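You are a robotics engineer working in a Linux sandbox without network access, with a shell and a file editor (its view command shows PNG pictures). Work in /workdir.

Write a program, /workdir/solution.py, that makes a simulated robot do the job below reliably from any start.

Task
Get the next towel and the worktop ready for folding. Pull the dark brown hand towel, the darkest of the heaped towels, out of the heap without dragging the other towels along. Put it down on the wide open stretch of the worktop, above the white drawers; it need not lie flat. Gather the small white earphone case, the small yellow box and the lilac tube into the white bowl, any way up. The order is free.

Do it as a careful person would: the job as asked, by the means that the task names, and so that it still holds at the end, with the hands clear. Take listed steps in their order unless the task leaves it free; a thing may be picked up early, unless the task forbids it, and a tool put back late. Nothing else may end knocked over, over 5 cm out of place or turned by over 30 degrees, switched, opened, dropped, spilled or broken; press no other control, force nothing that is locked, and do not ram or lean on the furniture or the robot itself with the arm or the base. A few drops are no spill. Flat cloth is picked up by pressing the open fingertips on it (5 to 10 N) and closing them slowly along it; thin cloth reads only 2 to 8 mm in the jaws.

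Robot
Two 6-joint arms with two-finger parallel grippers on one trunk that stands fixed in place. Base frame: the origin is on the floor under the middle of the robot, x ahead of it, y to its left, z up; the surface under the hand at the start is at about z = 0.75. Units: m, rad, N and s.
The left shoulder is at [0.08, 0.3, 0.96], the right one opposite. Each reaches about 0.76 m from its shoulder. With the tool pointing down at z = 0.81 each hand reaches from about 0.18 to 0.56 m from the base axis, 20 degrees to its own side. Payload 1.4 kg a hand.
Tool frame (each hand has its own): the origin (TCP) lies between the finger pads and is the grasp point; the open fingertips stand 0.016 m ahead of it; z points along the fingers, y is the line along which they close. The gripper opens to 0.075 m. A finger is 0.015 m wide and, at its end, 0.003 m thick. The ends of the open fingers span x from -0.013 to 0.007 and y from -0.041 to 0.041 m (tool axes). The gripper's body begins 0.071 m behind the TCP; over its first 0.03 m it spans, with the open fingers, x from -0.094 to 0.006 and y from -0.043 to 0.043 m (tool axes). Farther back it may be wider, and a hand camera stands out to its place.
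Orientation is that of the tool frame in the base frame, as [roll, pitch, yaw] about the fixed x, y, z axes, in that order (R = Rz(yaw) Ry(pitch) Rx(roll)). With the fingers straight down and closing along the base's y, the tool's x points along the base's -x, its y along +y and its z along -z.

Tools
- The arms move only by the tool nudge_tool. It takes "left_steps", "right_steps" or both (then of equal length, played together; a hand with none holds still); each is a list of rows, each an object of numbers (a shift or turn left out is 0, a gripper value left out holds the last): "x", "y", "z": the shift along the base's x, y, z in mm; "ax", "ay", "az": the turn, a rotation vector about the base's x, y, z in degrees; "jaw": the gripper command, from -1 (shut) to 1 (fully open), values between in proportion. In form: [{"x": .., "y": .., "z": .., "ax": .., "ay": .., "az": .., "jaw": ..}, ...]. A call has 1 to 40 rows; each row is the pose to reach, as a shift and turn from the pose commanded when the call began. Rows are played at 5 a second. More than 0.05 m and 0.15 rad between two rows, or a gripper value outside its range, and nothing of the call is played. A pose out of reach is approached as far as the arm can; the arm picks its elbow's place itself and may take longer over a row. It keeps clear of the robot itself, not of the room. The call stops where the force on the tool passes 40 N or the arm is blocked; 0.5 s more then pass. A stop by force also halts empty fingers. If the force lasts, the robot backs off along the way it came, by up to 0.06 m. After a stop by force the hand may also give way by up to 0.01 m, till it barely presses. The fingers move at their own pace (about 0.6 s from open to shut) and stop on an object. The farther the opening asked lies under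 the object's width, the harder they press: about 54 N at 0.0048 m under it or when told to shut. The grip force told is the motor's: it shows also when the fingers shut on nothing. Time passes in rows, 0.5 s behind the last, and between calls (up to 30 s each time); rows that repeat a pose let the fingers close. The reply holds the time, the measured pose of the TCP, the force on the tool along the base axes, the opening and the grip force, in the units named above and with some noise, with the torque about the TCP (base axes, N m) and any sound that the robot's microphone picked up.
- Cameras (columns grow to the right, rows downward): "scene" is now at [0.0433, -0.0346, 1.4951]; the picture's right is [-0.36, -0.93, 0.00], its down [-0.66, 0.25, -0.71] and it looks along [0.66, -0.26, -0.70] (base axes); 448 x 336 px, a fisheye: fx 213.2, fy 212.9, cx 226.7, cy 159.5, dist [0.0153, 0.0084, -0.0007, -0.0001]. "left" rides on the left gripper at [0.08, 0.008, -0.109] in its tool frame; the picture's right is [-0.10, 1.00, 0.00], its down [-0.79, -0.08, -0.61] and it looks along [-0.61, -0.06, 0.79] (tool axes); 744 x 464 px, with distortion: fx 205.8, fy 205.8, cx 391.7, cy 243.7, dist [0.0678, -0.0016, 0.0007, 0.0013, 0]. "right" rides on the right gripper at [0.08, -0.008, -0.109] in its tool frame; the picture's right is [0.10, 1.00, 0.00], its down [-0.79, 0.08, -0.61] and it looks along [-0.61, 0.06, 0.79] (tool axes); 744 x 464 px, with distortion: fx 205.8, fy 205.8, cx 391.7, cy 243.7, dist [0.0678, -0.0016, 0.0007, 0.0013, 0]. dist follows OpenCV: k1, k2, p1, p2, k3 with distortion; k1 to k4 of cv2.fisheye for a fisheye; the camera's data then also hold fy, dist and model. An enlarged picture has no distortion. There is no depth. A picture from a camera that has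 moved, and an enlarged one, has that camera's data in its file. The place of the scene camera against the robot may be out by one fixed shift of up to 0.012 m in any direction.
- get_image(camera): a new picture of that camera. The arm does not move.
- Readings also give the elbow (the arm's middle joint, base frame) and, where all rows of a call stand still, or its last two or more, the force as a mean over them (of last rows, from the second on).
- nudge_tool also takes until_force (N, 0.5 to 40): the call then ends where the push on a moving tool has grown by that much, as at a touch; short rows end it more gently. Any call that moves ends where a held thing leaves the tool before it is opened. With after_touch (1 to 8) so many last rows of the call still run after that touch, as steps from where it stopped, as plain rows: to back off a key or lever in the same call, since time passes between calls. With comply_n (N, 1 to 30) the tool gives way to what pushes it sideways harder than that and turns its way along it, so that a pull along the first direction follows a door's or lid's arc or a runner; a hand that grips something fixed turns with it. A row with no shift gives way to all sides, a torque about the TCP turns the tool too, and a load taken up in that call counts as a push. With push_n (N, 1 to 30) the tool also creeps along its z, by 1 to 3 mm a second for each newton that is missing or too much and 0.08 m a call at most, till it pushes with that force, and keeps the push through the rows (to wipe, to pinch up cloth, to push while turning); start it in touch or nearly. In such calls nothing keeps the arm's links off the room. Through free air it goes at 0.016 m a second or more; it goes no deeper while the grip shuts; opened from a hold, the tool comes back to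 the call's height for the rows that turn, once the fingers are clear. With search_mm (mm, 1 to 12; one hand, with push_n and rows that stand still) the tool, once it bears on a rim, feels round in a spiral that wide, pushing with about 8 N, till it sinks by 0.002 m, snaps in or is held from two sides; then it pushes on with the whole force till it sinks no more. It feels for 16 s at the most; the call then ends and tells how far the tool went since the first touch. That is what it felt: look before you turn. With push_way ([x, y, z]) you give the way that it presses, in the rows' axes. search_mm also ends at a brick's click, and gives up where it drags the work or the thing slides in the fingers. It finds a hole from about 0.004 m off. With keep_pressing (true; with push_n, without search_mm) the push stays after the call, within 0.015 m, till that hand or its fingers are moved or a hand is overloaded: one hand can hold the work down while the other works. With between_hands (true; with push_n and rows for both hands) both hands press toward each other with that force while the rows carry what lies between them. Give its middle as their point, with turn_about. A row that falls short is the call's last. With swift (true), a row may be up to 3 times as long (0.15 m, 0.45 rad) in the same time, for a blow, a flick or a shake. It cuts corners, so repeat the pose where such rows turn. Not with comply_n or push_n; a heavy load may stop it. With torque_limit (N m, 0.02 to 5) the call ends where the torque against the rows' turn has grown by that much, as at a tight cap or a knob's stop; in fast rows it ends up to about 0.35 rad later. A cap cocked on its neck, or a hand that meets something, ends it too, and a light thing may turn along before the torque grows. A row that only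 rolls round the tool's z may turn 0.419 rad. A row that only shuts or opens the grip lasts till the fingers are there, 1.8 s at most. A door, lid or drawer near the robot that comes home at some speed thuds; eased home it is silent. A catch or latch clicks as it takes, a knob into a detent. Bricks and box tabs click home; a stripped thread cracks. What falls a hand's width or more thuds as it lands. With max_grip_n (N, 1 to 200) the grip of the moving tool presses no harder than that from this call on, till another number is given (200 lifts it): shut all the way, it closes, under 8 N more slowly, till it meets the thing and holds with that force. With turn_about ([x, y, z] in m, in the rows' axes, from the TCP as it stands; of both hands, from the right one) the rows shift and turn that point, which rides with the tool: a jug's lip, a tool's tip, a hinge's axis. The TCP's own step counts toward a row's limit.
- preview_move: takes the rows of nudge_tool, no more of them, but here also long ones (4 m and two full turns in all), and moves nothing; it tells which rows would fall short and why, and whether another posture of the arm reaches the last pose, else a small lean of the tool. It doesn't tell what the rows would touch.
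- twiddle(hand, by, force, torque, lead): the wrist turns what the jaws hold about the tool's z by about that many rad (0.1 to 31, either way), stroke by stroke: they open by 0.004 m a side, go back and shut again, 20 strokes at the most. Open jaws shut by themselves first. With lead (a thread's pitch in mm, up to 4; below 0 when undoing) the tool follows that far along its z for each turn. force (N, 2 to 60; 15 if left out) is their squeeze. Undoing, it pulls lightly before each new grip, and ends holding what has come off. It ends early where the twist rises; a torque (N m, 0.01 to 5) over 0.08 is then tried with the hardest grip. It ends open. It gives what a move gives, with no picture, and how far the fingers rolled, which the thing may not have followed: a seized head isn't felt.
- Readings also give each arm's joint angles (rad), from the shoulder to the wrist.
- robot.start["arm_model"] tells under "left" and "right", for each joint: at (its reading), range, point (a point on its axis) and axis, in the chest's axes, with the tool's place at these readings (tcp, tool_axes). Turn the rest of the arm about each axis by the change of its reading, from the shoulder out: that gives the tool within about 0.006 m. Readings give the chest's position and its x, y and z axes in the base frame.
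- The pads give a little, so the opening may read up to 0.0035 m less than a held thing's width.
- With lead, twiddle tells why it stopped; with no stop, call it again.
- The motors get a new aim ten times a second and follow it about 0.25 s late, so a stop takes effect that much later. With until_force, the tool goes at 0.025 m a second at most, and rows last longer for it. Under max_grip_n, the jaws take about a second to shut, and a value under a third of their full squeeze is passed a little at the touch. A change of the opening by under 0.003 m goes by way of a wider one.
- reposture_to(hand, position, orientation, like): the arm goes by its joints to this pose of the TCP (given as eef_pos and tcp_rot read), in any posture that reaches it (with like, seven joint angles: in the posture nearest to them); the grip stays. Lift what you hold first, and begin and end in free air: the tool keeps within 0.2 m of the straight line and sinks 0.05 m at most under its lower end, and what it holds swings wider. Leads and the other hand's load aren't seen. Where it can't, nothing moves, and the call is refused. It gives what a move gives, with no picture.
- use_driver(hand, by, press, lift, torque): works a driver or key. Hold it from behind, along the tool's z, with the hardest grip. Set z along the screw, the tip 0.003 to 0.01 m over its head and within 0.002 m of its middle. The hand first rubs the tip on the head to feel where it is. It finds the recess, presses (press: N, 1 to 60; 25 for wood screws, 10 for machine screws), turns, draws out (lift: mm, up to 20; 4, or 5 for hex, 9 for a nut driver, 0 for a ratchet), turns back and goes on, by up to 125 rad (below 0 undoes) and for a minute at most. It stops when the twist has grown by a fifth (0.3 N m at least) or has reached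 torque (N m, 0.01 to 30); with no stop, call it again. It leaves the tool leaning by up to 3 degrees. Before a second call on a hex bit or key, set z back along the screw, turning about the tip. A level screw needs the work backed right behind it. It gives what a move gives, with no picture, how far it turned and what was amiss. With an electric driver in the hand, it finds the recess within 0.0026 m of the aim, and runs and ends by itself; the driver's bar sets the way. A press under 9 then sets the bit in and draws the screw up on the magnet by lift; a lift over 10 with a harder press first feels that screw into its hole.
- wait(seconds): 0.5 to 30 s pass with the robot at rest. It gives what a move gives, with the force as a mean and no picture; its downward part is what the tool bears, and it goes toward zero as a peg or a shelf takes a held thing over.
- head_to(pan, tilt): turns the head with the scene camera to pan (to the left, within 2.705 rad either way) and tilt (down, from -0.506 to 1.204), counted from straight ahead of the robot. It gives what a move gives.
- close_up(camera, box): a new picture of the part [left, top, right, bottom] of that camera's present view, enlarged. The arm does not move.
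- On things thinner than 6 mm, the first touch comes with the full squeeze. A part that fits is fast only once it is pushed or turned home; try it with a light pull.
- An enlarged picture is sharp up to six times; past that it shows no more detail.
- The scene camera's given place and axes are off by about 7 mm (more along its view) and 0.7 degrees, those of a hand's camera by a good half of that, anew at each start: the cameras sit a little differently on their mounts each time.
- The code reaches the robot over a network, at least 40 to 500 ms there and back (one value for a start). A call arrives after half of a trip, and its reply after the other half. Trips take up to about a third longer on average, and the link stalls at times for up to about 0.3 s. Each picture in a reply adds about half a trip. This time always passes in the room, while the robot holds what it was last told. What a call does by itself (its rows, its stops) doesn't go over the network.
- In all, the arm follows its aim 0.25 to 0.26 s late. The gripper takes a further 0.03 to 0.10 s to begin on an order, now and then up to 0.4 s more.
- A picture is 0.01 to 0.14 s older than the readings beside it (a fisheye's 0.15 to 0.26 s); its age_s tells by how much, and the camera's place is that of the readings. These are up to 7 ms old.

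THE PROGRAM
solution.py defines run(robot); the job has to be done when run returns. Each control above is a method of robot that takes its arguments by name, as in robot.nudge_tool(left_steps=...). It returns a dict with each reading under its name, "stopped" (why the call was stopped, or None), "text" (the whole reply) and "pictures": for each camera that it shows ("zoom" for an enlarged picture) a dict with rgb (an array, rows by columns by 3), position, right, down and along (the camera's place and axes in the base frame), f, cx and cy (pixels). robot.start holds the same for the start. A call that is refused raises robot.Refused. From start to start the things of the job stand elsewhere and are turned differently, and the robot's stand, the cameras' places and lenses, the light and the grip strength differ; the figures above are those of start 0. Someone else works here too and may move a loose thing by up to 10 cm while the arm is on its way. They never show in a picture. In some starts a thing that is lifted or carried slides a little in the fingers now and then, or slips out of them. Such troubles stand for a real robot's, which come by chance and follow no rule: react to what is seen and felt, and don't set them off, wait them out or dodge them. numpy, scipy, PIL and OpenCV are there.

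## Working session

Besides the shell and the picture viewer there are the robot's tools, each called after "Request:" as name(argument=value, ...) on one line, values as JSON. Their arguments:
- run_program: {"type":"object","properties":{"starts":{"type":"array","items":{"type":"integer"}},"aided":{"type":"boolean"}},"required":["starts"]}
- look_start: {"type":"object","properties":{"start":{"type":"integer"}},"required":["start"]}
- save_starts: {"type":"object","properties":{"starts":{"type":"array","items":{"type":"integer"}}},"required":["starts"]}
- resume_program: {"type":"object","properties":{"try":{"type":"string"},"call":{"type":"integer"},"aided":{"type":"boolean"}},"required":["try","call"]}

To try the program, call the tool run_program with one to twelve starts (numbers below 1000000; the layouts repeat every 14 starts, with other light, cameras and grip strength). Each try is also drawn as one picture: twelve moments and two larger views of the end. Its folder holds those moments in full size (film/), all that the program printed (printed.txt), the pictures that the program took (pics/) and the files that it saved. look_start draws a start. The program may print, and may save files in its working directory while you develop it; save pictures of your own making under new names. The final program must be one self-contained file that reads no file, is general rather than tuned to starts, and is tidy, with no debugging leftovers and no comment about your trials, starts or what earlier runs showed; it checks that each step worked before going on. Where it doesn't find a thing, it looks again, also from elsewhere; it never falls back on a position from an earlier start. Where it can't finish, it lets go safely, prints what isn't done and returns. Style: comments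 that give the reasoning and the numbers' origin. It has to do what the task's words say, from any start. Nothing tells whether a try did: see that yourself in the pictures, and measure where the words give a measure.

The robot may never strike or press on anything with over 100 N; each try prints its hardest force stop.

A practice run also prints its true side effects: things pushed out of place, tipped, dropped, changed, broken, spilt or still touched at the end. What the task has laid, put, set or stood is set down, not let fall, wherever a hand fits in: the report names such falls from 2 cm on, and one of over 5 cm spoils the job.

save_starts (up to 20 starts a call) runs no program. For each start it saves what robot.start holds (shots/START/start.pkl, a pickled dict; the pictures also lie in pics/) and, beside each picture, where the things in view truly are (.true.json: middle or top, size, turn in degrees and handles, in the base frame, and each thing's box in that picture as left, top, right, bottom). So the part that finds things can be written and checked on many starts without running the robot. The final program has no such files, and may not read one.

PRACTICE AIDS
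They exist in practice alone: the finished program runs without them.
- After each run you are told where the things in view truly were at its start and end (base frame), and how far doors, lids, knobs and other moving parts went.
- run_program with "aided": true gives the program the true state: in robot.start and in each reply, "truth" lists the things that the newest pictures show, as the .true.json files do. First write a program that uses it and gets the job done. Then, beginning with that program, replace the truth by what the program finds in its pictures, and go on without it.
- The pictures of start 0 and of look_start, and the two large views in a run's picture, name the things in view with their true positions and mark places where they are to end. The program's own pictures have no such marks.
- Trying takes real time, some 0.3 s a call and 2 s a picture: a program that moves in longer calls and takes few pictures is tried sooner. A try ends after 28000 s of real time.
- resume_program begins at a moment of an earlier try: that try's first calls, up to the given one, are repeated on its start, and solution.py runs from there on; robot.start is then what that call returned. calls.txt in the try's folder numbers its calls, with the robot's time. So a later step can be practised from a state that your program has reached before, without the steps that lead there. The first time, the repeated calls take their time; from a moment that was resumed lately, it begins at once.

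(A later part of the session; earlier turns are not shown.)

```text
truly, parts that move: top white drawer unit drawer slides from 0 (shut) to 475 (open) mm: 0 at the start, 0 to 0 on the way, 0 at the end; clear box lid turns from 0 (shut) to 100 (open) degrees: -0 at the start, -0 to -0 on the way, -0 at the end; second white drawer unit drawer slides from 0 (shut) to 475 (open) mm: -0 at the start, -0 to -0 on the way, -0 at the end; third white drawer unit drawer slides from 0 (shut) to 475 (open) mm: 0 at the start, 0 to 0 on the way, 0 at the end; trolley castor turns from 0 (shut) to 360 (open) degrees: 0 at the start, 0 to 0 on the way, 0 at the end; trolley wheel turns from 0 (shut) to 360 (open) degrees: 0 at the start, 0 to 0 on the way, 0 at the end; right white cupboard door turns from 0 (shut) to 108 (open) degrees: 0 at the start, 0 to 0 on the way, 0 at the end; left arm of the rose gold glasses turns from 0 (shut) to 90 (open) degrees: 0.5 at the start, 0.5 to 0.8 on the way, 0.8 at the end
Done.

start 50: the program ran to its end; ended at 176 s after 123 calls; force stops 0; side effects: none; picture: runs/012_start50/film.png
truly, at the start (base frame, m): dark brown hand towel middle [0.309, -0.735, 0.763], its own corners [[0.274, -0.887, 0.753], [0.143, -0.615, 0.754], [0.143, -0.685, 0.754], [0.241, -0.89, 0.759]], 27% lying open; folding top top [0.573, -0.276, 0.75], turned -135.0 degrees; white earphone case middle [0.3, -0.171, 0.763], turned 60.0 degrees; white bowl middle [0.481, 0.03, 0.781], turned 47.0 degrees; yellow plaster box middle [0.374, -0.064, 0.763], turned -139.0 degrees; lilac hand cream tube middle [0.391, -0.184, 0.758], turned -147.0 degrees; top white drawer unit drawer middle [0.353, -0.24, 0.639], slid to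 0.0 (shut 0.0, open 0.475)
truly, at the end (base frame, m): dark brown hand towel middle [0.633, -0.393, 0.775], its own corners [[0.665, -0.439, 0.753], [0.639, -0.298, 0.753], [0.608, -0.37, 0.753], [0.729, -0.446, 0.753]], 22% lying open; folding top top [0.573, -0.276, 0.75], turned -135.0 degrees; white earphone case middle [0.478, 0.057, 0.775], turned 35.0 degrees; white bowl middle [0.481, 0.03, 0.781], turned 47.0 degrees; yellow plaster box middle [0.507, 0.022, 0.776], turned -54.0 degrees; lilac hand cream tube middle [0.486, 0.031, 0.791], turned -61.0 degrees; slate grey hand towel middle [0.178, -0.689, 0.804], its own corners [[0.327, -0.747, 0.816], [0.049, -0.542, 0.733], [-0.02, -0.669, 0.819], [0.202, -0.904, 0.753]], 26% lying open; dark mauve bath towel middle [0.151, -0.754, 0.783], its own corners [[0.41, -0.729, 0.754], [-0.071, -0.757, 0.753], [-0.057, -0.663, 0.808], [0.374, -0.676, 0.826]], 12% lying open; black brush case middle [-0.178, -0.614, 0.788], turned -135.0 degrees; mauve grey bath towel middle [0.125, -0.848, 0.815], its own corners [[0.374, -0.788, 0.754], [-0.094, -0.707, 0.811], [-0.111, -0.791, 0.814], [0.378, -0.809, 0.829]], 13% lying open; clear box lid middle [-0.237, -0.666, 0.833], turned to -0.0 degrees (shut 0.0, open 100.0); grey make-up box middle [-0.223, -0.659, 0.786], turned -135.0 degrees; clear storage box middle [-0.235, -0.667, 0.79], turned -135.0 degrees; face towel carton middle [-0.276, -0.716, 0.789], turned -135.0 degrees; black lipstick middle [0.028, -0.97, 0.825], turned -35.0 degrees; black hair clip middle [-0.187, -0.873, 0.758], turned -151.0 degrees
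truly, parts that move: top white drawer unit drawer slides from 0 (shut) to 475 (open) mm: 0 at the start, 0 to 0 on the way, 0 at the end; clear box lid turns from 0 (shut) to 100 (open) degrees: -0 at the start, -0 to -0 on the way, -0 at the end; second white drawer unit drawer slides from 0 (shut) to 475 (open) mm: -0 at the start, -0 to -0 on the way, -0 at the end; third white drawer unit drawer slides from 0 (shut) to 475 (open) mm: 0 at the start, 0 to 0 on the way, 0 at the end; trolley castor turns from 0 (shut) to 360 (open) degrees: 0 at the start, 0 to 0 on the way, 0 at the end; trolley wheel turns from 0 (shut) to 360 (open) degrees: 0 at the start, 0 to 0 on the way, 0 at the end; right white cupboard door turns from 0 (shut) to 108 (open) degrees: 0 at the start, 0 to 0 on the way, 0 at the end; left arm of the silver glasses turns from 0 (shut) to 90 (open) degrees: 0.5 at the start, 0.5 to 0.8 on the way, 0.8 at the end
Done.

start 51: the program ran to its end; ended at 183 s after 134 calls; force stops 0; side effects: none; picture: runs/012_start51/film.png
truly, at the start (base frame, m): dark brown hand towel middle [0.309, -0.735, 0.763], its own corners [[0.274, -0.887, 0.753], [0.143, -0.615, 0.754], [0.143, -0.685, 0.754], [0.241, -0.89, 0.759]], 27% lying open; folding top top [0.573, -0.276, 0.75], turned -135.0 degrees; white earphone case middle [0.249, -0.222, 0.763], turned -42.0 degrees; white bowl middle [0.511, 0.038, 0.781], turned -175.0 degrees; yellow plaster box middle [0.361, -0.047, 0.763], turned -117.0 degrees; lilac hand cream tube middle [0.306, -0.156, 0.758], turned 167.0 degrees; top white drawer unit drawer middle [0.353, -0.24, 0.639], slid to 0.0 (shut 0.0, open 0.475)
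truly, at the end (base frame, m): dark brown hand towel middle [0.608, -0.348, 0.781], its own corners [[0.684, -0.38, 0.753], [0.604, -0.259, 0.753], [0.504, -0.324, 0.753], [0.705, -0.424, 0.755]], 21% lying open; folding top top [0.573, -0.276, 0.75], turned -135.0 degrees; white earphone case middle [0.516, 0.022, 0.77], turned 13.0 degrees; white bowl middle [0.511, 0.038, 0.781], turned -175.0 degrees; yellow plaster box middle [0.509, 0.049, 0.771], turned -103.0 degrees; lilac hand cream tube middle [0.503, 0.073, 0.776], turned -80.0 degrees; slate grey hand towel middle [0.178, -0.69, 0.804], its own corners [[0.329, -0.749, 0.816], [0.05, -0.541, 0.735], [-0.02, -0.669, 0.819], [0.201, -0.906, 0.753]], 26% lying open; dark mauve bath towel middle [0.152, -0.754, 0.783], its own corners [[0.412, -0.734, 0.754], [-0.071, -0.757, 0.753], [-0.057, -0.663, 0.808], [0.377, -0.679, 0.826]], 12% lying open; black brush case middle [-0.178, -0.614, 0.788], turned -135.0 degrees; mauve grey bath towel middle [0.124, -0.848, 0.815], its own corners [[0.377, -0.794, 0.754], [-0.094, -0.707, 0.811], [-0.111, -0.791, 0.813], [0.378, -0.81, 0.829]], 13% lying open; clear box lid middle [-0.237, -0.666, 0.833], turned to -0.0 degrees (shut 0.0, open 100.0); grey make-up box middle [-0.223, -0.659, 0.786], turned -135.0 degrees; clear storage box middle [-0.235, -0.667, 0.79], turned -135.0 degrees; face towel carton middle [-0.276, -0.716, 0.789], turned -135.0 degrees; black lipstick middle [0.028, -0.97, 0.825], turned -35.0 degrees; black hair clip middle [-0.187, -0.873, 0.758], turned -151.0 degrees
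truly, parts that move: top white drawer unit drawer slides from 0 (shut) to 475 (open) mm: 0 at the start, 0 to 0 on the way, 0 at the end; clear box lid turns from 0 (shut) to 100 (open) degrees: -0 at the start, -0 to -0 on the way, -0 at the end; second white drawer unit drawer slides from 0 (shut) to 475 (open) mm: -0 at the start, -0 to -0 on the way, -0 at the end; third white drawer unit drawer slides from 0 (shut) to 475 (open) mm: 0 at the start, 0 to 0 on the way, 0 at the end; trolley castor turns from 0 (shut) to 360 (open) degrees: 0 at the start, 0 to 0 on the way, 0 at the end; trolley wheel turns from 0 (shut) to 360 (open) degrees: 0 at the start, 0 to 0 on the way, 0 at the end; right white cupboard door turns from 0 (shut) to 108 (open) degrees: 0 at the start, 0 to 0 on the way, 0 at the end; left arm of the silver glasses turns from 0 (shut) to 90 (open) degrees: 0.5 at the start, 0.5 to 0.8 on the way, 0.8 at the end
Done.

start 52: the program ran to its end; ended at 165 s after 121 calls; force stops 0; side effects: none; picture: runs/012_start52/film.png
truly, at the start (base frame, m): dark brown hand towel middle [0.309, -0.806, 0.763], its own corners [[0.274, -0.958, 0.753], [0.143, -0.686, 0.754], [0.143, -0.756, 0.754], [0.241, -0.961, 0.759]], 27% lying open; folding top top [0.573, -0.346, 0.75], turned -135.0 degrees; white earphone case middle [0.267, -0.209, 0.763], turned -158.0 degrees; white bowl middle [0.547, -0.043, 0.781], turned 47.0 degrees; yellow plaster box middle [0.391, -0.151, 0.763], turned 38.0 degrees; lilac hand cream tube middle [0.457, -0.22, 0.758], turned 23.0 degrees; top white drawer unit drawer middle [0.353, -0.31, 0.639], slid to 0.0 (shut 0.0, open 0.475); slate grey hand towel middle [0.172, -0.77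, 0.816], its own corners [[0.312, -0.848, 0.837], [0.051, -0.611, 0.735], [-0.019, -0.74, 0.819], [0.194, -0.993, 0.753]], 26% lying open
truly, at the end (base frame, m): dark brown hand towel middle [0.594, -0.454, 0.78], its own corners [[0.682, -0.39, 0.753], [0.574, -0.369, 0.753], [0.557, -0.401, 0.759], [0.623, -0.514, 0.754]], 21% lying open; folding top top [0.573, -0.346, 0.75], turned -135.0 degrees; white earphone case middle [0.554, -0.059, 0.772], turned -160.0 degrees; white bowl middle [0.546, -0.043, 0.781], turned 47.0 degrees; yellow plaster box middle [0.544, -0.011, 0.776], turned 115.0 degrees; lilac hand cream tube middle [0.537, -0.01, 0.798], turned 118.0 degrees; slate grey hand towel middle [0.177, -0.758, 0.804], its own corners [[0.325, -0.814, 0.816], [0.048, -0.613, 0.732], [-0.02, -0.74, 0.819], [0.203, -0.971, 0.753]], 26% lying open; black brush case middle [-0.178, -0.684, 0.788], turned -135.0 degrees; dark mauve bath towel middle [0.15, -0.823, 0.783], its own corners [[0.407, -0.792, 0.754], [-0.071, -0.828, 0.753], [-0.057, -0.735, 0.808], [0.37, -0.741, 0.826]], 12% lying open; clear box lid middle [-0.237, -0.736, 0.833], turned to -0.0 degrees (shut 0.0, open 100.0); grey make-up box middle [-0.223, -0.73, 0.786], turned -135.0 degrees; clear storage box middle [-0.235, -0.738, 0.79], turned -135.0 degrees; mauve grey bath towel middle [0.125, -0.917, 0.814], its own corners [[0.373, -0.851, 0.754], [-0.095, -0.778, 0.811], [-0.111, -0.862, 0.814], [0.379, -0.876, 0.828]], 13% lying open; face towel carton middle [-0.276, -0.787, 0.789], turned -135.0 degrees
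truly, parts that move: top white drawer unit drawer slides from 0 (shut) to 475 (open) mm: 0 at the start, 0 to 0 on the way, 0 at the end; clear box lid turns from 0 (shut) to 100 (open) degrees: -0 at the start, -0 to -0 on the way, -0 at the end; second white drawer unit drawer slides from 0 (shut) to 475 (open) mm: -0 at the start, -0 to -0 on the way, -0 at the end; third white drawer unit drawer slides from 0 (shut) to 475 (open) mm: 0 at the start, 0 to 0 on the way, 0 at the end; trolley castor turns from 0 (shut) to 360 (open) degrees: 0 at the start, 0 to 0 on the way, 0 at the end; trolley wheel turns from 0 (shut) to 360 (open) degrees: 0 at the start, 0 to 0 on the way, 0 at the end; right white cupboard door turns from 0 (shut) to 108 (open) degrees: 0 at the start, 0 to 0 on the way, 0 at the end; left arm of the rose gold glasses turns from 0 (shut) to 90 (open) degrees: 0.5 at the start, 0.5 to 0.7 on the way, 0.7 at the end
Done.

start 53: the program ran to its end; ended at 139 s after 121 calls; force stops 0; side effects: none; picture: runs/012_start53/film.png
truly, at the start (base frame, m): dark brown hand towel middle [0.274, -0.77, 0.763], its own corners [[0.238, -0.922, 0.753], [0.107, -0.651, 0.754], [0.108, -0.721, 0.754], [0.205, -0.925, 0.759]], 27% lying open; folding top top [0.537, -0.311, 0.75], turned -135.0 degrees; white earphone case middle [0.308, -0.18, 0.763], turned 168.0 degrees; white bowl middle [0.482, -0.004, 0.781], turned 39.0 degrees; yellow plaster box middle [0.319, -0.074, 0.763], turned 58.0 degrees; lilac hand cream tube middle [0.35, -0.255, 0.758], turned -140.0 degrees; top white drawer unit drawer middle [0.318, -0.275, 0.639], slid to 0.0 (shut 0.0, open 0.475); slate grey hand towel middle [0.136, -0.734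, 0.816], its own corners [[0.277, -0.812, 0.837], [0.016, -0.576, 0.735], [-0.055, -0.704, 0.819], [0.158, -0.957, 0.753]], 26% lying open
truly, at the end (base frame, m): dark brown hand towel middle [0.63, -0.443, 0.777], its own corners [[0.651, -0.368, 0.753], [0.599, -0.385, 0.768], [0.601, -0.426, 0.774], [0.661, -0.482, 0.753]], 21% lying open; folding top top [0.537, -0.311, 0.75], turned -135.0 degrees; white earphone case middle [0.493, -0.011, 0.77], turned -153.0 degrees; white bowl middle [0.481, -0.004, 0.781], turned 40.0 degrees; yellow plaster box middle [0.472, 0.024, 0.775], turned 127.0 degrees; lilac hand cream tube middle [0.469, 0.007, 0.793], turned -53.0 degrees; slate grey hand towel middle [0.142, -0.723, 0.804], its own corners [[0.291, -0.778, 0.815], [0.013, -0.577, 0.733], [-0.056, -0.705, 0.819], [0.168, -0.936, 0.753]], 26% lying open; dark mauve bath towel middle [0.116, -0.788, 0.783], its own corners [[0.374, -0.763, 0.754], [-0.107, -0.793, 0.753], [-0.093, -0.699, 0.808], [0.338, -0.708, 0.825]], 12% lying open; black brush case middle [-0.214, -0.649, 0.788], turned -135.0 degrees; mauve grey bath towel middle [0.09, -0.882, 0.814], its own corners [[0.338, -0.818, 0.755], [-0.13, -0.743, 0.811], [-0.146, -0.826, 0.813], [0.343, -0.841, 0.829]], 14% lying open; clear box lid middle [-0.272, -0.701, 0.833], turned to -0.0 degrees (shut 0.0, open 100.0); grey make-up box middle [-0.259, -0.694, 0.786], turned -135.0 degrees; clear storage box middle [-0.271, -0.702, 0.79], turned -135.0 degrees; face towel carton middle [-0.312, -0.752, 0.789], turned -135.0 degrees
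truly, parts that move: top white drawer unit drawer slides from 0 (shut) to 475 (open) mm: 0 at the start, 0 to 0 on the way, 0 at the end; clear box lid turns from 0 (shut) to 100 (open) degrees: -0 at the start, -0 to -0 on the way, -0 at the end; second white drawer unit drawer slides from 0 (shut) to 475 (open) mm: -0 at the start, -0 to -0 on the way, -0 at the end; third white drawer unit drawer slides from 0 (shut) to 475 (open) mm: 0 at the start, 0 to 0 on the way, 0 at the end; trolley castor turns from 0 (shut) to 360 (open) degrees: 0 at the start, 0 to 0 on the way, 0 at the end; trolley wheel turns from 0 (shut) to 360 (open) degrees: 0 at the start, 0 to 0 on the way, 0 at the end; right white cupboard door turns from 0 (shut) to 108 (open) degrees: 0 at the start, 0 to 0 on the way, 0 at the end; left arm of the rose gold glasses turns from 0 (shut) to 90 (open) degrees: 0.5 at the start, 0.5 to 0.8 on the way, 0.8 at the end
Done.

start 54: the program ran to its end; ended at 147 s after 136 calls; force stops 0; side effects: none; picture: runs/012_start54/film.png
truly, at the start (base frame, m): dark brown hand towel middle [0.309, -0.735, 0.763], its own corners [[0.274, -0.887, 0.753], [0.143, -0.615, 0.754], [0.143, -0.685, 0.754], [0.241, -0.89, 0.759]], 27% lying open; folding top top [0.573, -0.276, 0.75], turned -135.0 degrees; white earphone case middle [0.391, -0.107, 0.763], turned 41.0 degrees; white bowl middle [0.52, 0.151, 0.781], turned -58.0 degrees; yellow plaster box middle [0.336, -0.057, 0.763], turned 147.0 degrees; lilac hand cream tube middle [0.508, -0.115, 0.758], turned 22.0 degrees; top white drawer unit drawer middle [0.353, -0.24, 0.639], slid to 0.0 (shut 0.0, open 0.475)
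truly, at the end (base frame, m): dark brown hand towel middle [0.619, -0.317, 0.783], its own corners [[0.691, -0.361, 0.753], [0.601, -0.187, 0.754], [0.583, -0.309, 0.753], [0.722, -0.372, 0.755]], 19% lying open; folding top top [0.573, -0.276, 0.75], turned -135.0 degrees; white earphone case middle [0.521, 0.167, 0.77], turned -18.0 degrees; white bowl middle [0.52, 0.151, 0.781], turned -58.0 degrees; yellow plaster box middle [0.517, 0.133, 0.773], turned -108.0 degrees; lilac hand cream tube middle [0.494, 0.156, 0.792], turned 133.0 degrees; slate grey hand towel middle [0.178, -0.689, 0.804], its own corners [[0.327, -0.745, 0.815], [0.049, -0.542, 0.733], [-0.02, -0.67, 0.819], [0.203, -0.902, 0.753]], 26% lying open; dark mauve bath towel middle [0.152, -0.753, 0.783], its own corners [[0.411, -0.727, 0.754], [-0.071, -0.757, 0.753], [-0.057, -0.664, 0.808], [0.374, -0.675, 0.827]], 12% lying open; black brush case middle [-0.178, -0.614, 0.788], turned -135.0 degrees; mauve grey bath towel middle [0.125, -0.847, 0.814], its own corners [[0.375, -0.786, 0.755], [-0.094, -0.708, 0.811], [-0.111, -0.791, 0.814], [0.379, -0.808, 0.828]], 13% lying open; clear box lid middle [-0.237, -0.666, 0.833], turned to -0.0 degrees (shut 0.0, open 100.0); grey make-up box middle [-0.223, -0.659, 0.786], turned -135.0 degrees; clear storage box middle [-0.235, -0.667, 0.79], turned -135.0 degrees; face towel carton middle [-0.276, -0.716, 0.789], turned -135.0 degrees; black lipstick middle [0.028, -0.97, 0.825], turned -35.0 degrees; black hair clip middle [-0.187, -0.873, 0.758], turned -151.0 degrees
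truly, parts that move: top white drawer unit drawer slides from 0 (shut) to 475 (open) mm: 0 at the start, 0 to 0 on the way, 0 at the end; clear box lid turns from 0 (shut) to 100 (open) degrees: -0 at the start, -0 to -0 on the way, -0 at the end; second white drawer unit drawer slides from 0 (shut) to 475 (open) mm: -0 at the start, -0 to -0 on the way, -0 at the end; trolley wheel turns from 0 (shut) to 360 (open) degrees: 0 at the start, 0 to 0 on the way, 0 at the end; trolley castor turns from 0 (shut) to 360 (open) degrees: 0 at the start, 0 to 0 on the way, 0 at the end; right white cupboard door turns from 0 (shut) to 108 (open) degrees: 0 at the start, 0 to 0 on the way, 0 at the end; third white drawer unit drawer slides from 0 (shut) to 475 (open) mm: 0 at the start, 0 to 0 on the way, 0 at the end; left arm of the rose gold glasses turns from 0 (shut) to 90 (open) degrees: 0.5 at the start, 0.5 to 0.8 on the way, 0.8 at the end
Done.
```

```bash
cd /workdir && grep -v "plan_grasp\|get_image\|TRUTH \(slate\|dark\|mauve\)\|head_to\|close_up" runs/012_start45/log.txt | sed -n '/straddle/,/find_hem/p' | grep -v find_thing | sed 's/plan_release.*->/plan_release ->/' | cut -c10-200 | sed 's/^ *r *[0-9]*\] *//' | head -90; ls runs/012_start45/pics | grep png | tr '\n' ' '
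```

```text
   40] straddle  left case -> ((P([ 0.364 -0.055  0.767] lean 10 hd -12), 6.074, case, 0.065, 0.184), -0.001)
   45] #17 left 3 rows at [ 0.366 -0.057  0.769] w 0.0306 g 16.1 F [-5.3, 5.5, 1.7]  
   50] #19 left 6 rows at [ 0.36  -0.052  0.858] w 0.0306 g 16.3 F [-2.0, 2.0, -3.0]  
   50]       TRUTH white earphone case [0.36, -0.05, 0.851] yaw 166.0 tilt 3
   50] plan_release -> (P([0.506 0.137 0.89 ] lean 8 hd -22), P([0.529 0.127 0.776] lean 8 hd -22), (case, [0.008 0.018], -0.392, 0.035))
   55] #21 left 9 rows at [0.502 0.139 0.884] w 0.0306 g 16.2 F [-2.7, 0.5, -0.8]  
   55]       TRUTH white earphone case [0.501, 0.14, 0.881] yaw 156.0 tilt 4
   59] find_bowl pic [0.52 0.11] 0.120 -> ([0.511 0.109], 0.750, 0.799)
   59] plan_release -> (P([0.497 0.136 0.89 ] lean 8 hd -23), P([0.52  0.127 0.776] lean 8 hd -23), (case, [0.008 0.018], -0.400, 0.035))
   64] #24 left 6 rows at [0.519 0.13  0.796] w 0.0306 g 16.7 F [-9.6, 3.2, 0.5]  
   64]       TRUTH white earphone case [0.517, 0.131, 0.793] yaw 156.0 tilt 5
   67] #26 left 3 rows at [0.524 0.127 0.783] w 0.0306 g 16.1 F [1.3, -0.3, 3.5]  
   67]       TRUTH white earphone case [0.523, 0.129, 0.78] yaw 156.0 tilt 3
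   69] #27 left 1 rows at [0.524 0.127 0.782] w 0.0407 g 0.0 F [-0.6, 0.7, 1.3]  
   69]       TRUTH white earphone case [0.521, 0.128, 0.774] yaw 155.0 tilt 16
   72] #29 left 6 rows at [0.496 0.138 0.879] w 0.0407 g 0.1 F [6.1, -2.6, -2.0]  
   75] #31 left 12 rows at [0.238 0.452 1.019] w 0.0407 g 0.1 F [3.7, 2.9, 2.6]  
   77] #32 right 1 rows at [ 0.037 -0.6    1.021] w 0.0619 g 0.1 F [0.1, 0.6, 0.3]  
   82] #34 right 17 rows at [ 0.33  -0.177  0.886] w 0.0619 g 0.0 F [2.3, 0.1, 0.8]  
   87] #37 right 5 rows at [ 0.329 -0.162  0.826] w 0.0619 g 0.1 F [-0.6, -1.7, 2.0]  
   90] #40 right 5 rows at [ 0.324 -0.164  0.77 ] w 0.0619 g 0.1 F [-0.5, -0.1, 2.8]  
   93] straddle  right box -> ((P([ 0.323 -0.165  0.767] lean 20 hd -18), 5.969, box, 0.062, 0.476), -0.009)
   96] #42 right 3 rows at [ 0.323 -0.166  0.768] w 0.0274 g 16.4 F [-1.1, -0.2, 1.0]  
  100] #44 right 6 rows at [ 0.32  -0.165  0.87 ] w 0.0272 g 15.9 F [-1.9, -2.6, -2.9]  
  100]       TRUTH yellow plaster box [0.323, -0.17, 0.864] yaw 76.0 tilt 4
  100] plan_release -> (P([0.5   0.079 0.89 ] lean 52 hd 57), P([0.514 0.1   0.789] lean 52 hd 57), (box, [-0.005 -0.008], 0.990, 0.043))
  107] #46 right 12 rows at [0.5   0.075 0.892] w 0.0272 g 16.1 F [-4.6, -3.2, -0.6]  
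  107]       TRUTH yellow plaster box [0.507, 0.078, 0.883] yaw 147.0 tilt 28
  110] find_bowl pic [0.52 0.11] 0.120 -> ([0.509 0.119], 0.749, 0.814)
  110] plan_release -> (P([0.49  0.088 0.889] lean 52 hd 58), P([0.503 0.109 0.788] lean 52 hd 58), (box, [-0.005 -0.008], 1.013, 0.043))
  117] #49 right 6 rows at [0.502 0.108 0.811] w 0.0272 g 16.0 F [-7.1, -5.3, 1.8]  
  117]       TRUTH yellow plaster box [0.509, 0.11, 0.803] yaw 149.0 tilt 29
  120] #51 right 3 rows at [0.508 0.113 0.804] w 0.0272 g 16.1 F [-4.1, -4.7, 4.2]  
  120]       TRUTH white earphone case [0.528, 0.133, 0.776] yaw 149.0 tilt 26
  120]       TRUTH yellow plaster box [0.515, 0.116, 0.796] yaw 149.0 tilt 31
  122] #52 right 1 rows at [0.507 0.113 0.804] w 0.0373 g 0.0 F [-1.9, -1.6, 3.7]  
  122]       TRUTH yellow plaster box [0.501, 0.091, 0.787] yaw 149.0 tilt 90
  125] #54 right 6 rows at [0.49  0.089 0.883] w 0.0373 g 0.0 F [4.0, 3.5, -0.9]  
  126] #55 right 1 rows at [0.489 0.088 0.882] w 0.0553 g 0.1 F [4.9, 4.0, -1.1]  
  129] #57 right 8 rows at [ 0.491 -0.214  0.881] w 0.0553 g 0.0 F [4.3, 1.3, -1.2]  
  135] #60 right 5 rows at [ 0.491 -0.2    0.835] w 0.0553 g 0.0 F [-3.6, -1.4, 1.7]  
  140] #63 right 6 rows at [ 0.484 -0.2    0.768] w 0.0553 g 0.1 F [-0.7, -0.9, 2.7]  
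  143] straddle  right tube -> ((P([ 0.483 -0.201  0.767] lean 20 hd 84), 1.466, tube, 0.055, 0.522), -0.011)
  147] #65 right 3 rows at [ 0.482 -0.2    0.767] w 0.0205 g 15.6 F [-5.2, -0.8, 4.0]  
  151] #67 right 6 rows at [ 0.478 -0.201  0.859] w 0.0205 g 17.0 F [-0.3, -0.5, -3.4]  
  151]       TRUTH lilac hand cream tube [0.481, -0.204, 0.849] yaw 177.0 tilt 1
  151] plan_release -> (P([0.499 0.078 0.89 ] lean 32 hd 57), P([0.513 0.099 0.813] lean 32 hd 57), (tube, [-0.011 -0.017], 0.990, 0.058))
  156] #69 right 10 rows at [0.496 0.077 0.887] w 0.0205 g 15.8 F [4.7, 3.4, 1.7]  
  156]       TRUTH lilac hand cream tube [0.499, 0.077, 0.872] yaw 150.0 tilt 15
  161] find_bowl pic [0.52 0.11] 0.120 -> ([0.511 0.118], 0.748, 0.795)
  161] plan_release -> (P([0.491 0.086 0.889] lean 32 hd 58), P([0.504 0.107 0.812] lean 32 hd 58), (tube, [-0.011 -0.017], 1.009, 0.058))
  166] #72 right 5 rows at [0.506 0.109 0.845] w 0.0205 g 16.2 F [3.6, 2.0, 2.9]  
  166]       TRUTH yellow plaster box [0.512, 0.102, 0.787] yaw 152.0 tilt 90
  166]       TRUTH lilac hand cream tube [0.511, 0.106, 0.83] yaw 150.0 tilt 16
  169] #74 right 3 rows at [0.51  0.113 0.837] w 0.0205 g 17.3 F [2.7, 1.4, 7.9]  
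  169]       TRUTH lilac hand cream tube [0.514, 0.11, 0.826] yaw 150.0 tilt 5
  171] #75 right 1 rows at [0.513 0.117 0.838] w 0.0304 g 0.1 F [0.6, -0.2, 5.1]  
  171]       TRUTH yellow plaster box [0.512, 0.106, 0.789] yaw 150.0 tilt 85
  171]       TRUTH lilac hand cream tube [0.514, 0.116, 0.826] yaw 149.0 tilt 6
  177] #77 right 5 rows at [0.489 0.09  0.878] w 0.0304 g 0.1 F [6.8, 6.5, 0.0]  
  177]       TRUTH yellow plaster box [0.513, 0.102, 0.787] yaw 151.0 tilt 90
  177]       TRUTH lilac hand cream tube [0.509, 0.107, 0.825] yaw 146.0 tilt 0
  183] #79 right 20 rows at [ 0.333 -0.599  0.975] w 0.0304 g 0.0 F [5.9, -7.4, 2.8]  
  187] #81 right 8 rows at [ 0.034 -0.601  1.012] w 0.0304 g 0.1 F [0.6, -1.9, 0.0]  
  191] find_bowl pic [0.35 0.  ] 0.500 -> ([0.52 0.11], 0.750, 0.898)
  202] find_hem pic [ 0.402 -0.375] 0.400 -> ([ 0.346 -0.615], 2.181, 3.415)
000_left.png 000_right.png 000_scene.png 007_zoom.png 012_left.png 016_left.png 019_left.png 027_left.png 043_right.png 046_right.png 050_right.png 057_right.png 071_right.png 074_right.png 078_right.png 086_right.png 101_zoom.png 104_zoom.png 106_scene.png 110_right.png 114_right.png 147_zoom.png 
```

```bash
cd /workdir && ls && ls src dev runs | head -80 && wc -l src/* && cat src/10_head.py && cat src/40_plan.py
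```

```text
__pycache__
build.sh
dev
pics
runs
shots
solution.py
src
start0
view
dev:
base.py
camerr.py
colours.py
ed.py
exp1.py
exp2.py
exp3.py
exp4.py
exp5.py
fake.py
false.pkl
feat.pkl
geo.py
mont.py
moves.py
prev.json
t_body.py
t_body2.py
t_body3.py
t_case.py
t_false.py
t_false2.py
t_false3.py
t_false4.py
t_floor.py
t_kin.py
t_see.py
tab.py
test_see.py
truth.py
v1.py
v2.py
v3.py
v4.py
v5.py
v6.py
v7.py
v8.py
v9.py

runs:
002_start0
004_start0
005_start0
005_start1
005_start12
005_start3
005_start8
005_start9
006_start14
006_start15
006_start16
006_start17
006_start18
006_start19
006_start20
006_start21
006_start22
006_start23
006_start24
006_start26
007_start0
007_start1
007_start10
007_start12
007_start13
007_start2
007_start3
007_start4
007_start5
007_start7
007_start8
007_start9
008_start10
009_start10
010_start0
010_start10
010_start11
010_start3
   82 src/10_head.py
  358 src/20_see.py
  167 src/30_arm.py
  151 src/40_plan.py
  388 src/50_job.py
   59 src/90_debug.py
 1205 total
"""Clear the worktop into the white bowl, then lay the dark brown towel on it.

The small things go first, because they lie where the towel is to go.  The head
camera finds everything roughly; the hand camera then aims the fingers, since
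the hand truly sits up to 6 degrees off its readings.  Units: m, rad, N.
"""
from collections import namedtuple
from itertools import product

import cv2
import numpy as np
from scipy import ndimage
from scipy.spatial.transform import Rotation

TABLE = 0.75                                  # height of the worktop (given)
UP = np.array([0.0, 0.0, 1.0])

# Length, width and height as the things lie.  "corner" rounds the outline; by "margin"
# the length and width look smaller in pictures (rounded edges, the tube's white cap).
Kind = namedtuple("Kind", "name length width height corner margin")
CASE = Kind("white earphone case", 0.052, 0.031, 0.027, 0.007, (0.002, 0.003))
BOX = Kind("yellow box", 0.060, 0.028, 0.026, 0.001, (0, 0))
TUBE = Kind("lilac tube", 0.075, 0.021, 0.016, 0.004, (0.009, 0))
KINDS = (CASE, BOX, TUBE)                     # the thin tube last: it can lie on the others

# The bowl: radius of the rim and of the flat floor, their heights over the worktop.
RIM_RADIUS, RIM_HEIGHT = 0.085, 0.061
FLOOR_RADIUS, FLOOR_HEIGHT = 0.036, 0.007

# Something seen: its middle (x, y), the heading of its length, the quality of the match.
Seen = namedtuple("Seen", "xy yaw score")
Bowl = namedtuple("Bowl", "xy foot score")     # foot: the height at which it seems to stand


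class Trouble(Exception):
    """A step could not be done; the message says why."""


def rot(axes, angles):
    """Rotation matrices for turns about the named axes, each carried by the one before."""
    angles = np.stack(np.broadcast_arrays(*angles), -1).astype(float)
    flat = Rotation.from_euler(axes, angles.reshape(-1, len(axes))).as_matrix()
    return flat.reshape(angles.shape[:-1] + (3, 3))


def turn_between(first, second):
    """The rotation vector, in base axes, that takes one orientation to another."""
    return Rotation.from_matrix(second @ first.T).as_rotvec()


def turned(points, yaw):
    """Points of the plane turned about the origin."""
    return points @ np.array([direction(yaw), direction(yaw + np.pi / 2)])


def direction(angle):
    return np.stack([np.cos(angle), np.sin(angle)], -1)


def heading(vector):
    return np.arctan2(vector[..., 1], vector[..., 0])


def half_turn(angle):
    """An angle between two lines (not arrows), within 90 degrees either way."""
    return (angle + np.pi / 2) % np.pi - np.pi / 2


def at(xy, z):
    """Points of the plane raised to a height."""
    xy = np.asarray(xy, float)
    return np.concatenate([xy, np.broadcast_to(z, xy.shape[:-1])[..., None]], -1)


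def length(vector):
    return np.linalg.norm(vector, axis=-1)


def best_of(candidates):
    return max(candidates, key=lambda seen: seen.score, default=None)


# ------------------------------------------------------------------ grasps and releases

Block = namedtuple("Block", "kind xy yaw top")           # a thing in the way of the fingers
Grasp = namedtuple("Grasp", "pose yaw shape opening cost")   # shape: the Kind, turned as held
Release = namedtuple("Release", "hover pose block")

HOVER = 0.12          # from this height the hand camera sees 12 cm all round the thing
BOWL_HOVER = 0.89     # TCP height at which a held thing clears the rim by 4 cm or more


def hand_points(opening):
    """Points on the fingers, the body and the camera, in tool axes; the first four are the tips."""
    # z, the x of the finger's slanted edge and its thickness: given at both ends, taken
    # as even between them.
    sections = ((0.016, -0.013, 0.003), (-0.005, -0.022, 0.009), (-0.026, -0.036, 0.015),
                (-0.048, -0.055, 0.021), (-0.071, -0.094, 0.028))
    half = [(x, opening / 2 + thick, z) for z, edge, thick in sections for x in (edge, 0.007)]
    half += [(0.007, 0.043, -0.1), (0.06, 0.03, -0.118), (0.1, 0.03, -0.09), (0.115, 0.03, -0.115)]
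    return np.array([(x, side * y, z) for x, y, z in half for side in (1, -1)])


def underside(kind):
    """A grid of points on the face that a thing lies on, its length along x."""
    return np.array(list(product(np.linspace(-0.45, 0.45, 5) * kind.length,
                                 np.linspace(-0.45, 0.45, 3) * kind.width)))


def ground(xy, bowl, blocks, margin):
    """The height of what stands at these places, everything widened by a margin."""
    off_middle = length(xy - bowl.xy)
    up_the_wall = np.clip((off_middle + margin - FLOOR_RADIUS) / (RIM_RADIUS - FLOOR_RADIUS), 0, 1)
    # The wall curves up from the flat floor; the power is read off pictures of the bowl.
    shell = FLOOR_HEIGHT + (RIM_HEIGHT - FLOOR_HEIGHT) * up_the_wall ** 1.5
    height = np.where(off_middle < RIM_RADIUS + margin + 0.003, shell, 0)
    for kind, middle, yaw, top in blocks:
        local = np.abs(turned(xy - middle, -yaw)) - margin
        over = (local[..., 0] < kind.length / 2) & (local[..., 1] < kind.width / 2)
        height = np.maximum(height, top * over)
    return height


def bowl_pitch(side, bowl):
    """By how much that hand must lean to reach into the bowl; infinite if it cannot."""
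    distance, yaw = from_shoulder(side, bowl.xy)
    pose = reach_out(side, distance - 0.01, yaw, TABLE + 0.03)
    pitch = np.arccos(min(1, -pose.axes[2, 2])) if pose else np.inf
    return pitch if pitch < 1.1 else np.inf


def against_robot(points):
    """How far points reach into the room that the arms keep round the chest and shoulders.

    The figures are where preview_move stops the hand, rounded outward.
    """
    x, y, z = np.moveaxis(points, -1, 0)
    chest = np.minimum(0.17 - x, 0.872 - z)
    shoulder = np.minimum(0.07 - np.hypot(x - 0.06, np.abs(y) - 0.3), 1.05 - z)
    return np.maximum(np.maximum(chest, shoulder).max(-1), 0)


def plan_grasp(side, kind, seen, bowl, blocks, present=None):
    """That hand's best way to take a thing, across its width or else end to end; or None.

    Pitch keeps the pads flat on the thing and is even wanted where the hand must lean
    at the bowl, so that the thing arrives about level.  Roll makes one finger miss the
    thing's foot and is used only for reach or room.
    """
    flip, pitch, roll = np.radians(list(product((0, 180), range(-40, 31, 10), range(-30, 31, 6)))).T
    lean = bowl_pitch(side, bowl)
    awkward = (0.7 * lean + 0.6 * np.abs(pitch - min(0.6 * lean, 0.35))
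               + 0.05 / kind.height * np.abs(roll))
    ways = ((kind, 0.0, 0.0), (kind._replace(length=kind.width, width=kind.length), np.pi / 2, 0.3))
    # Room on each side of the thing: 17 mm if there is space, as the aim may be 8 mm off.
    rooms = ((0.017, 0.0), (0.011, 0.15), (0.007, 0.4))
    found = []
    for (shape, turn, bulk), (room, worry) in product(ways, rooms):
        opening, yaw = shape.width + 2 * room, seen.yaw + turn + flip
        if opening > FULL_OPENING:
            continue
        axes = aimed(yaw, pitch, roll)
        points = hand_points(opening) @ axes.transpose(0, 2, 1)
        # The fingertips, not the TCP, must come down evenly on both sides.
        across = direction(yaw + np.pi / 2)
        aside = (points[:, :4, :2].mean(1) * across).sum(1, keepdims=True) * across
        xyz = at(seen.xy - aside, TABLE - points[:, :4, 2].min(1))
        points += xyz[:, None]
        clash = (TABLE + ground(points[..., :2], bowl, blocks, 0.007) - points[..., 2]).max(1)
        squeeze = np.maximum(against_robot(points), against_robot(points + HOVER * UP))
        joints, spare = inverse(side, xyz, axes)
        spare = np.minimum(spare, inverse(side, xyz + HOVER * UP, axes)[1])
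        cost = (awkward + bulk + worry + 60 * np.maximum(clash, 0) + 100 * squeeze
                + 0.1 * np.abs(joints[:, 5]) + 2 * np.maximum(0.15 - spare, 0))
        if present is not None:     # a change of plan costs a new look
            cost += 0.8 * Rotation.from_matrix(axes @ present.T).magnitude()
        cost[(spare < 0.03) | (squeeze > 0.015)] = np.inf
        i = cost.argmin()
        found.append(Grasp(Pose(xyz[i], axes[i]), yaw[i], shape, opening, cost[i]))
    best = min(found, key=lambda grasp: grasp.cost)
    return best if best.cost < np.inf else None


def plan_release(side, kind, held, bowl, blocks, present=None):
    """Where in the bowl a held thing comes to rest with the least fall, or None.

    `held` is its underside in tool axes.  Each pose is lowered till the thing or the hand
    meets the bowl or its contents; the gap then left under the thing is the fall.
    """
    _, outward = from_shoulder(side, bowl.xy)
    turn, pitch, along, across = np.array(list(product(
        np.radians(range(-30, 31, 15)), np.radians(range(0, 61, 4)),
        (-0.03, -0.02, -0.01, 0, 0.01), np.arange(-0.04, 0.041, 0.005)))).T
    yaw = outward + turn
    axes = aimed(yaw, pitch)
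    thing = held @ axes.transpose(0, 2, 1)
    hand = hand_points(kind.width + 0.008) @ axes.transpose(0, 2, 1)
    middle = bowl.xy + direction(yaw) * along[:, None] + direction(yaw + np.pi / 2) * across[:, None]
    xy = middle - thing[..., :2].mean(1)
    under = ground(xy[:, None] + thing[..., :2], bowl, blocks, 0) - thing[..., 2]
    tips = ground(xy[:, None] + hand[:, :8, :2], bowl, blocks, 0) - hand[:, :8, 2]
    rest = ground(xy[:, None] + hand[:, 8:, :2], bowl, blocks, 0.01) - hand[:, 8:, 2] + 0.005
    high = np.max([under.max(1), tips.max(1), rest.max(1)], axis=0)
    fall = high - under.mean(1)
    bottom = high + thing[..., 2].mean(1)
    cost = (fall + 0.3 * bottom + 0.012 * pitch + 0.004 * np.abs(turn)
            + 0.6 * np.maximum(np.hypot(along, across) - 0.025, 0))
    if not blocks:              # the first thing leaves half of the floor to the second
        cost += 0.6 * np.abs(np.abs(across) - 0.02)
    if present is not None:
        cost += 0.03 * Rotation.from_matrix(axes @ present.T).magnitude()
    # 3 mm too low, so that the thing is sure to bear on something; that is about 1 N.
    xyz = at(xy, bowl.foot + high - 0.003)
    # The way in slants a little, as the arm reaches less far higher up.
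    hover = at(xy - 0.025 * direction(yaw), BOWL_HOVER + bowl.foot - TABLE)
    spare = np.minimum(inverse(side, xyz, axes)[1], inverse(side, hover, axes)[1])
    cost += 0.05 * np.maximum(0.2 - spare, 0)
    cost[spare < 0.03] = np.inf
    i = cost.argmin()
    if cost[i] == np.inf:
        return None
    block = Block(kind, middle[i] - bowl.xy, yaw[i], bottom[i] - fall[i] / 2 + kind.height)
    return Release(Pose(hover[i], axes[i]), Pose(xyz[i], axes[i]), block)


def raised(pose, height):
    return Pose(pose.xyz + height * UP, pose.axes)


def backed_off(pose, distance):
    return Pose(pose.xyz - distance * pose.axes[:, 2], pose.axes)
```

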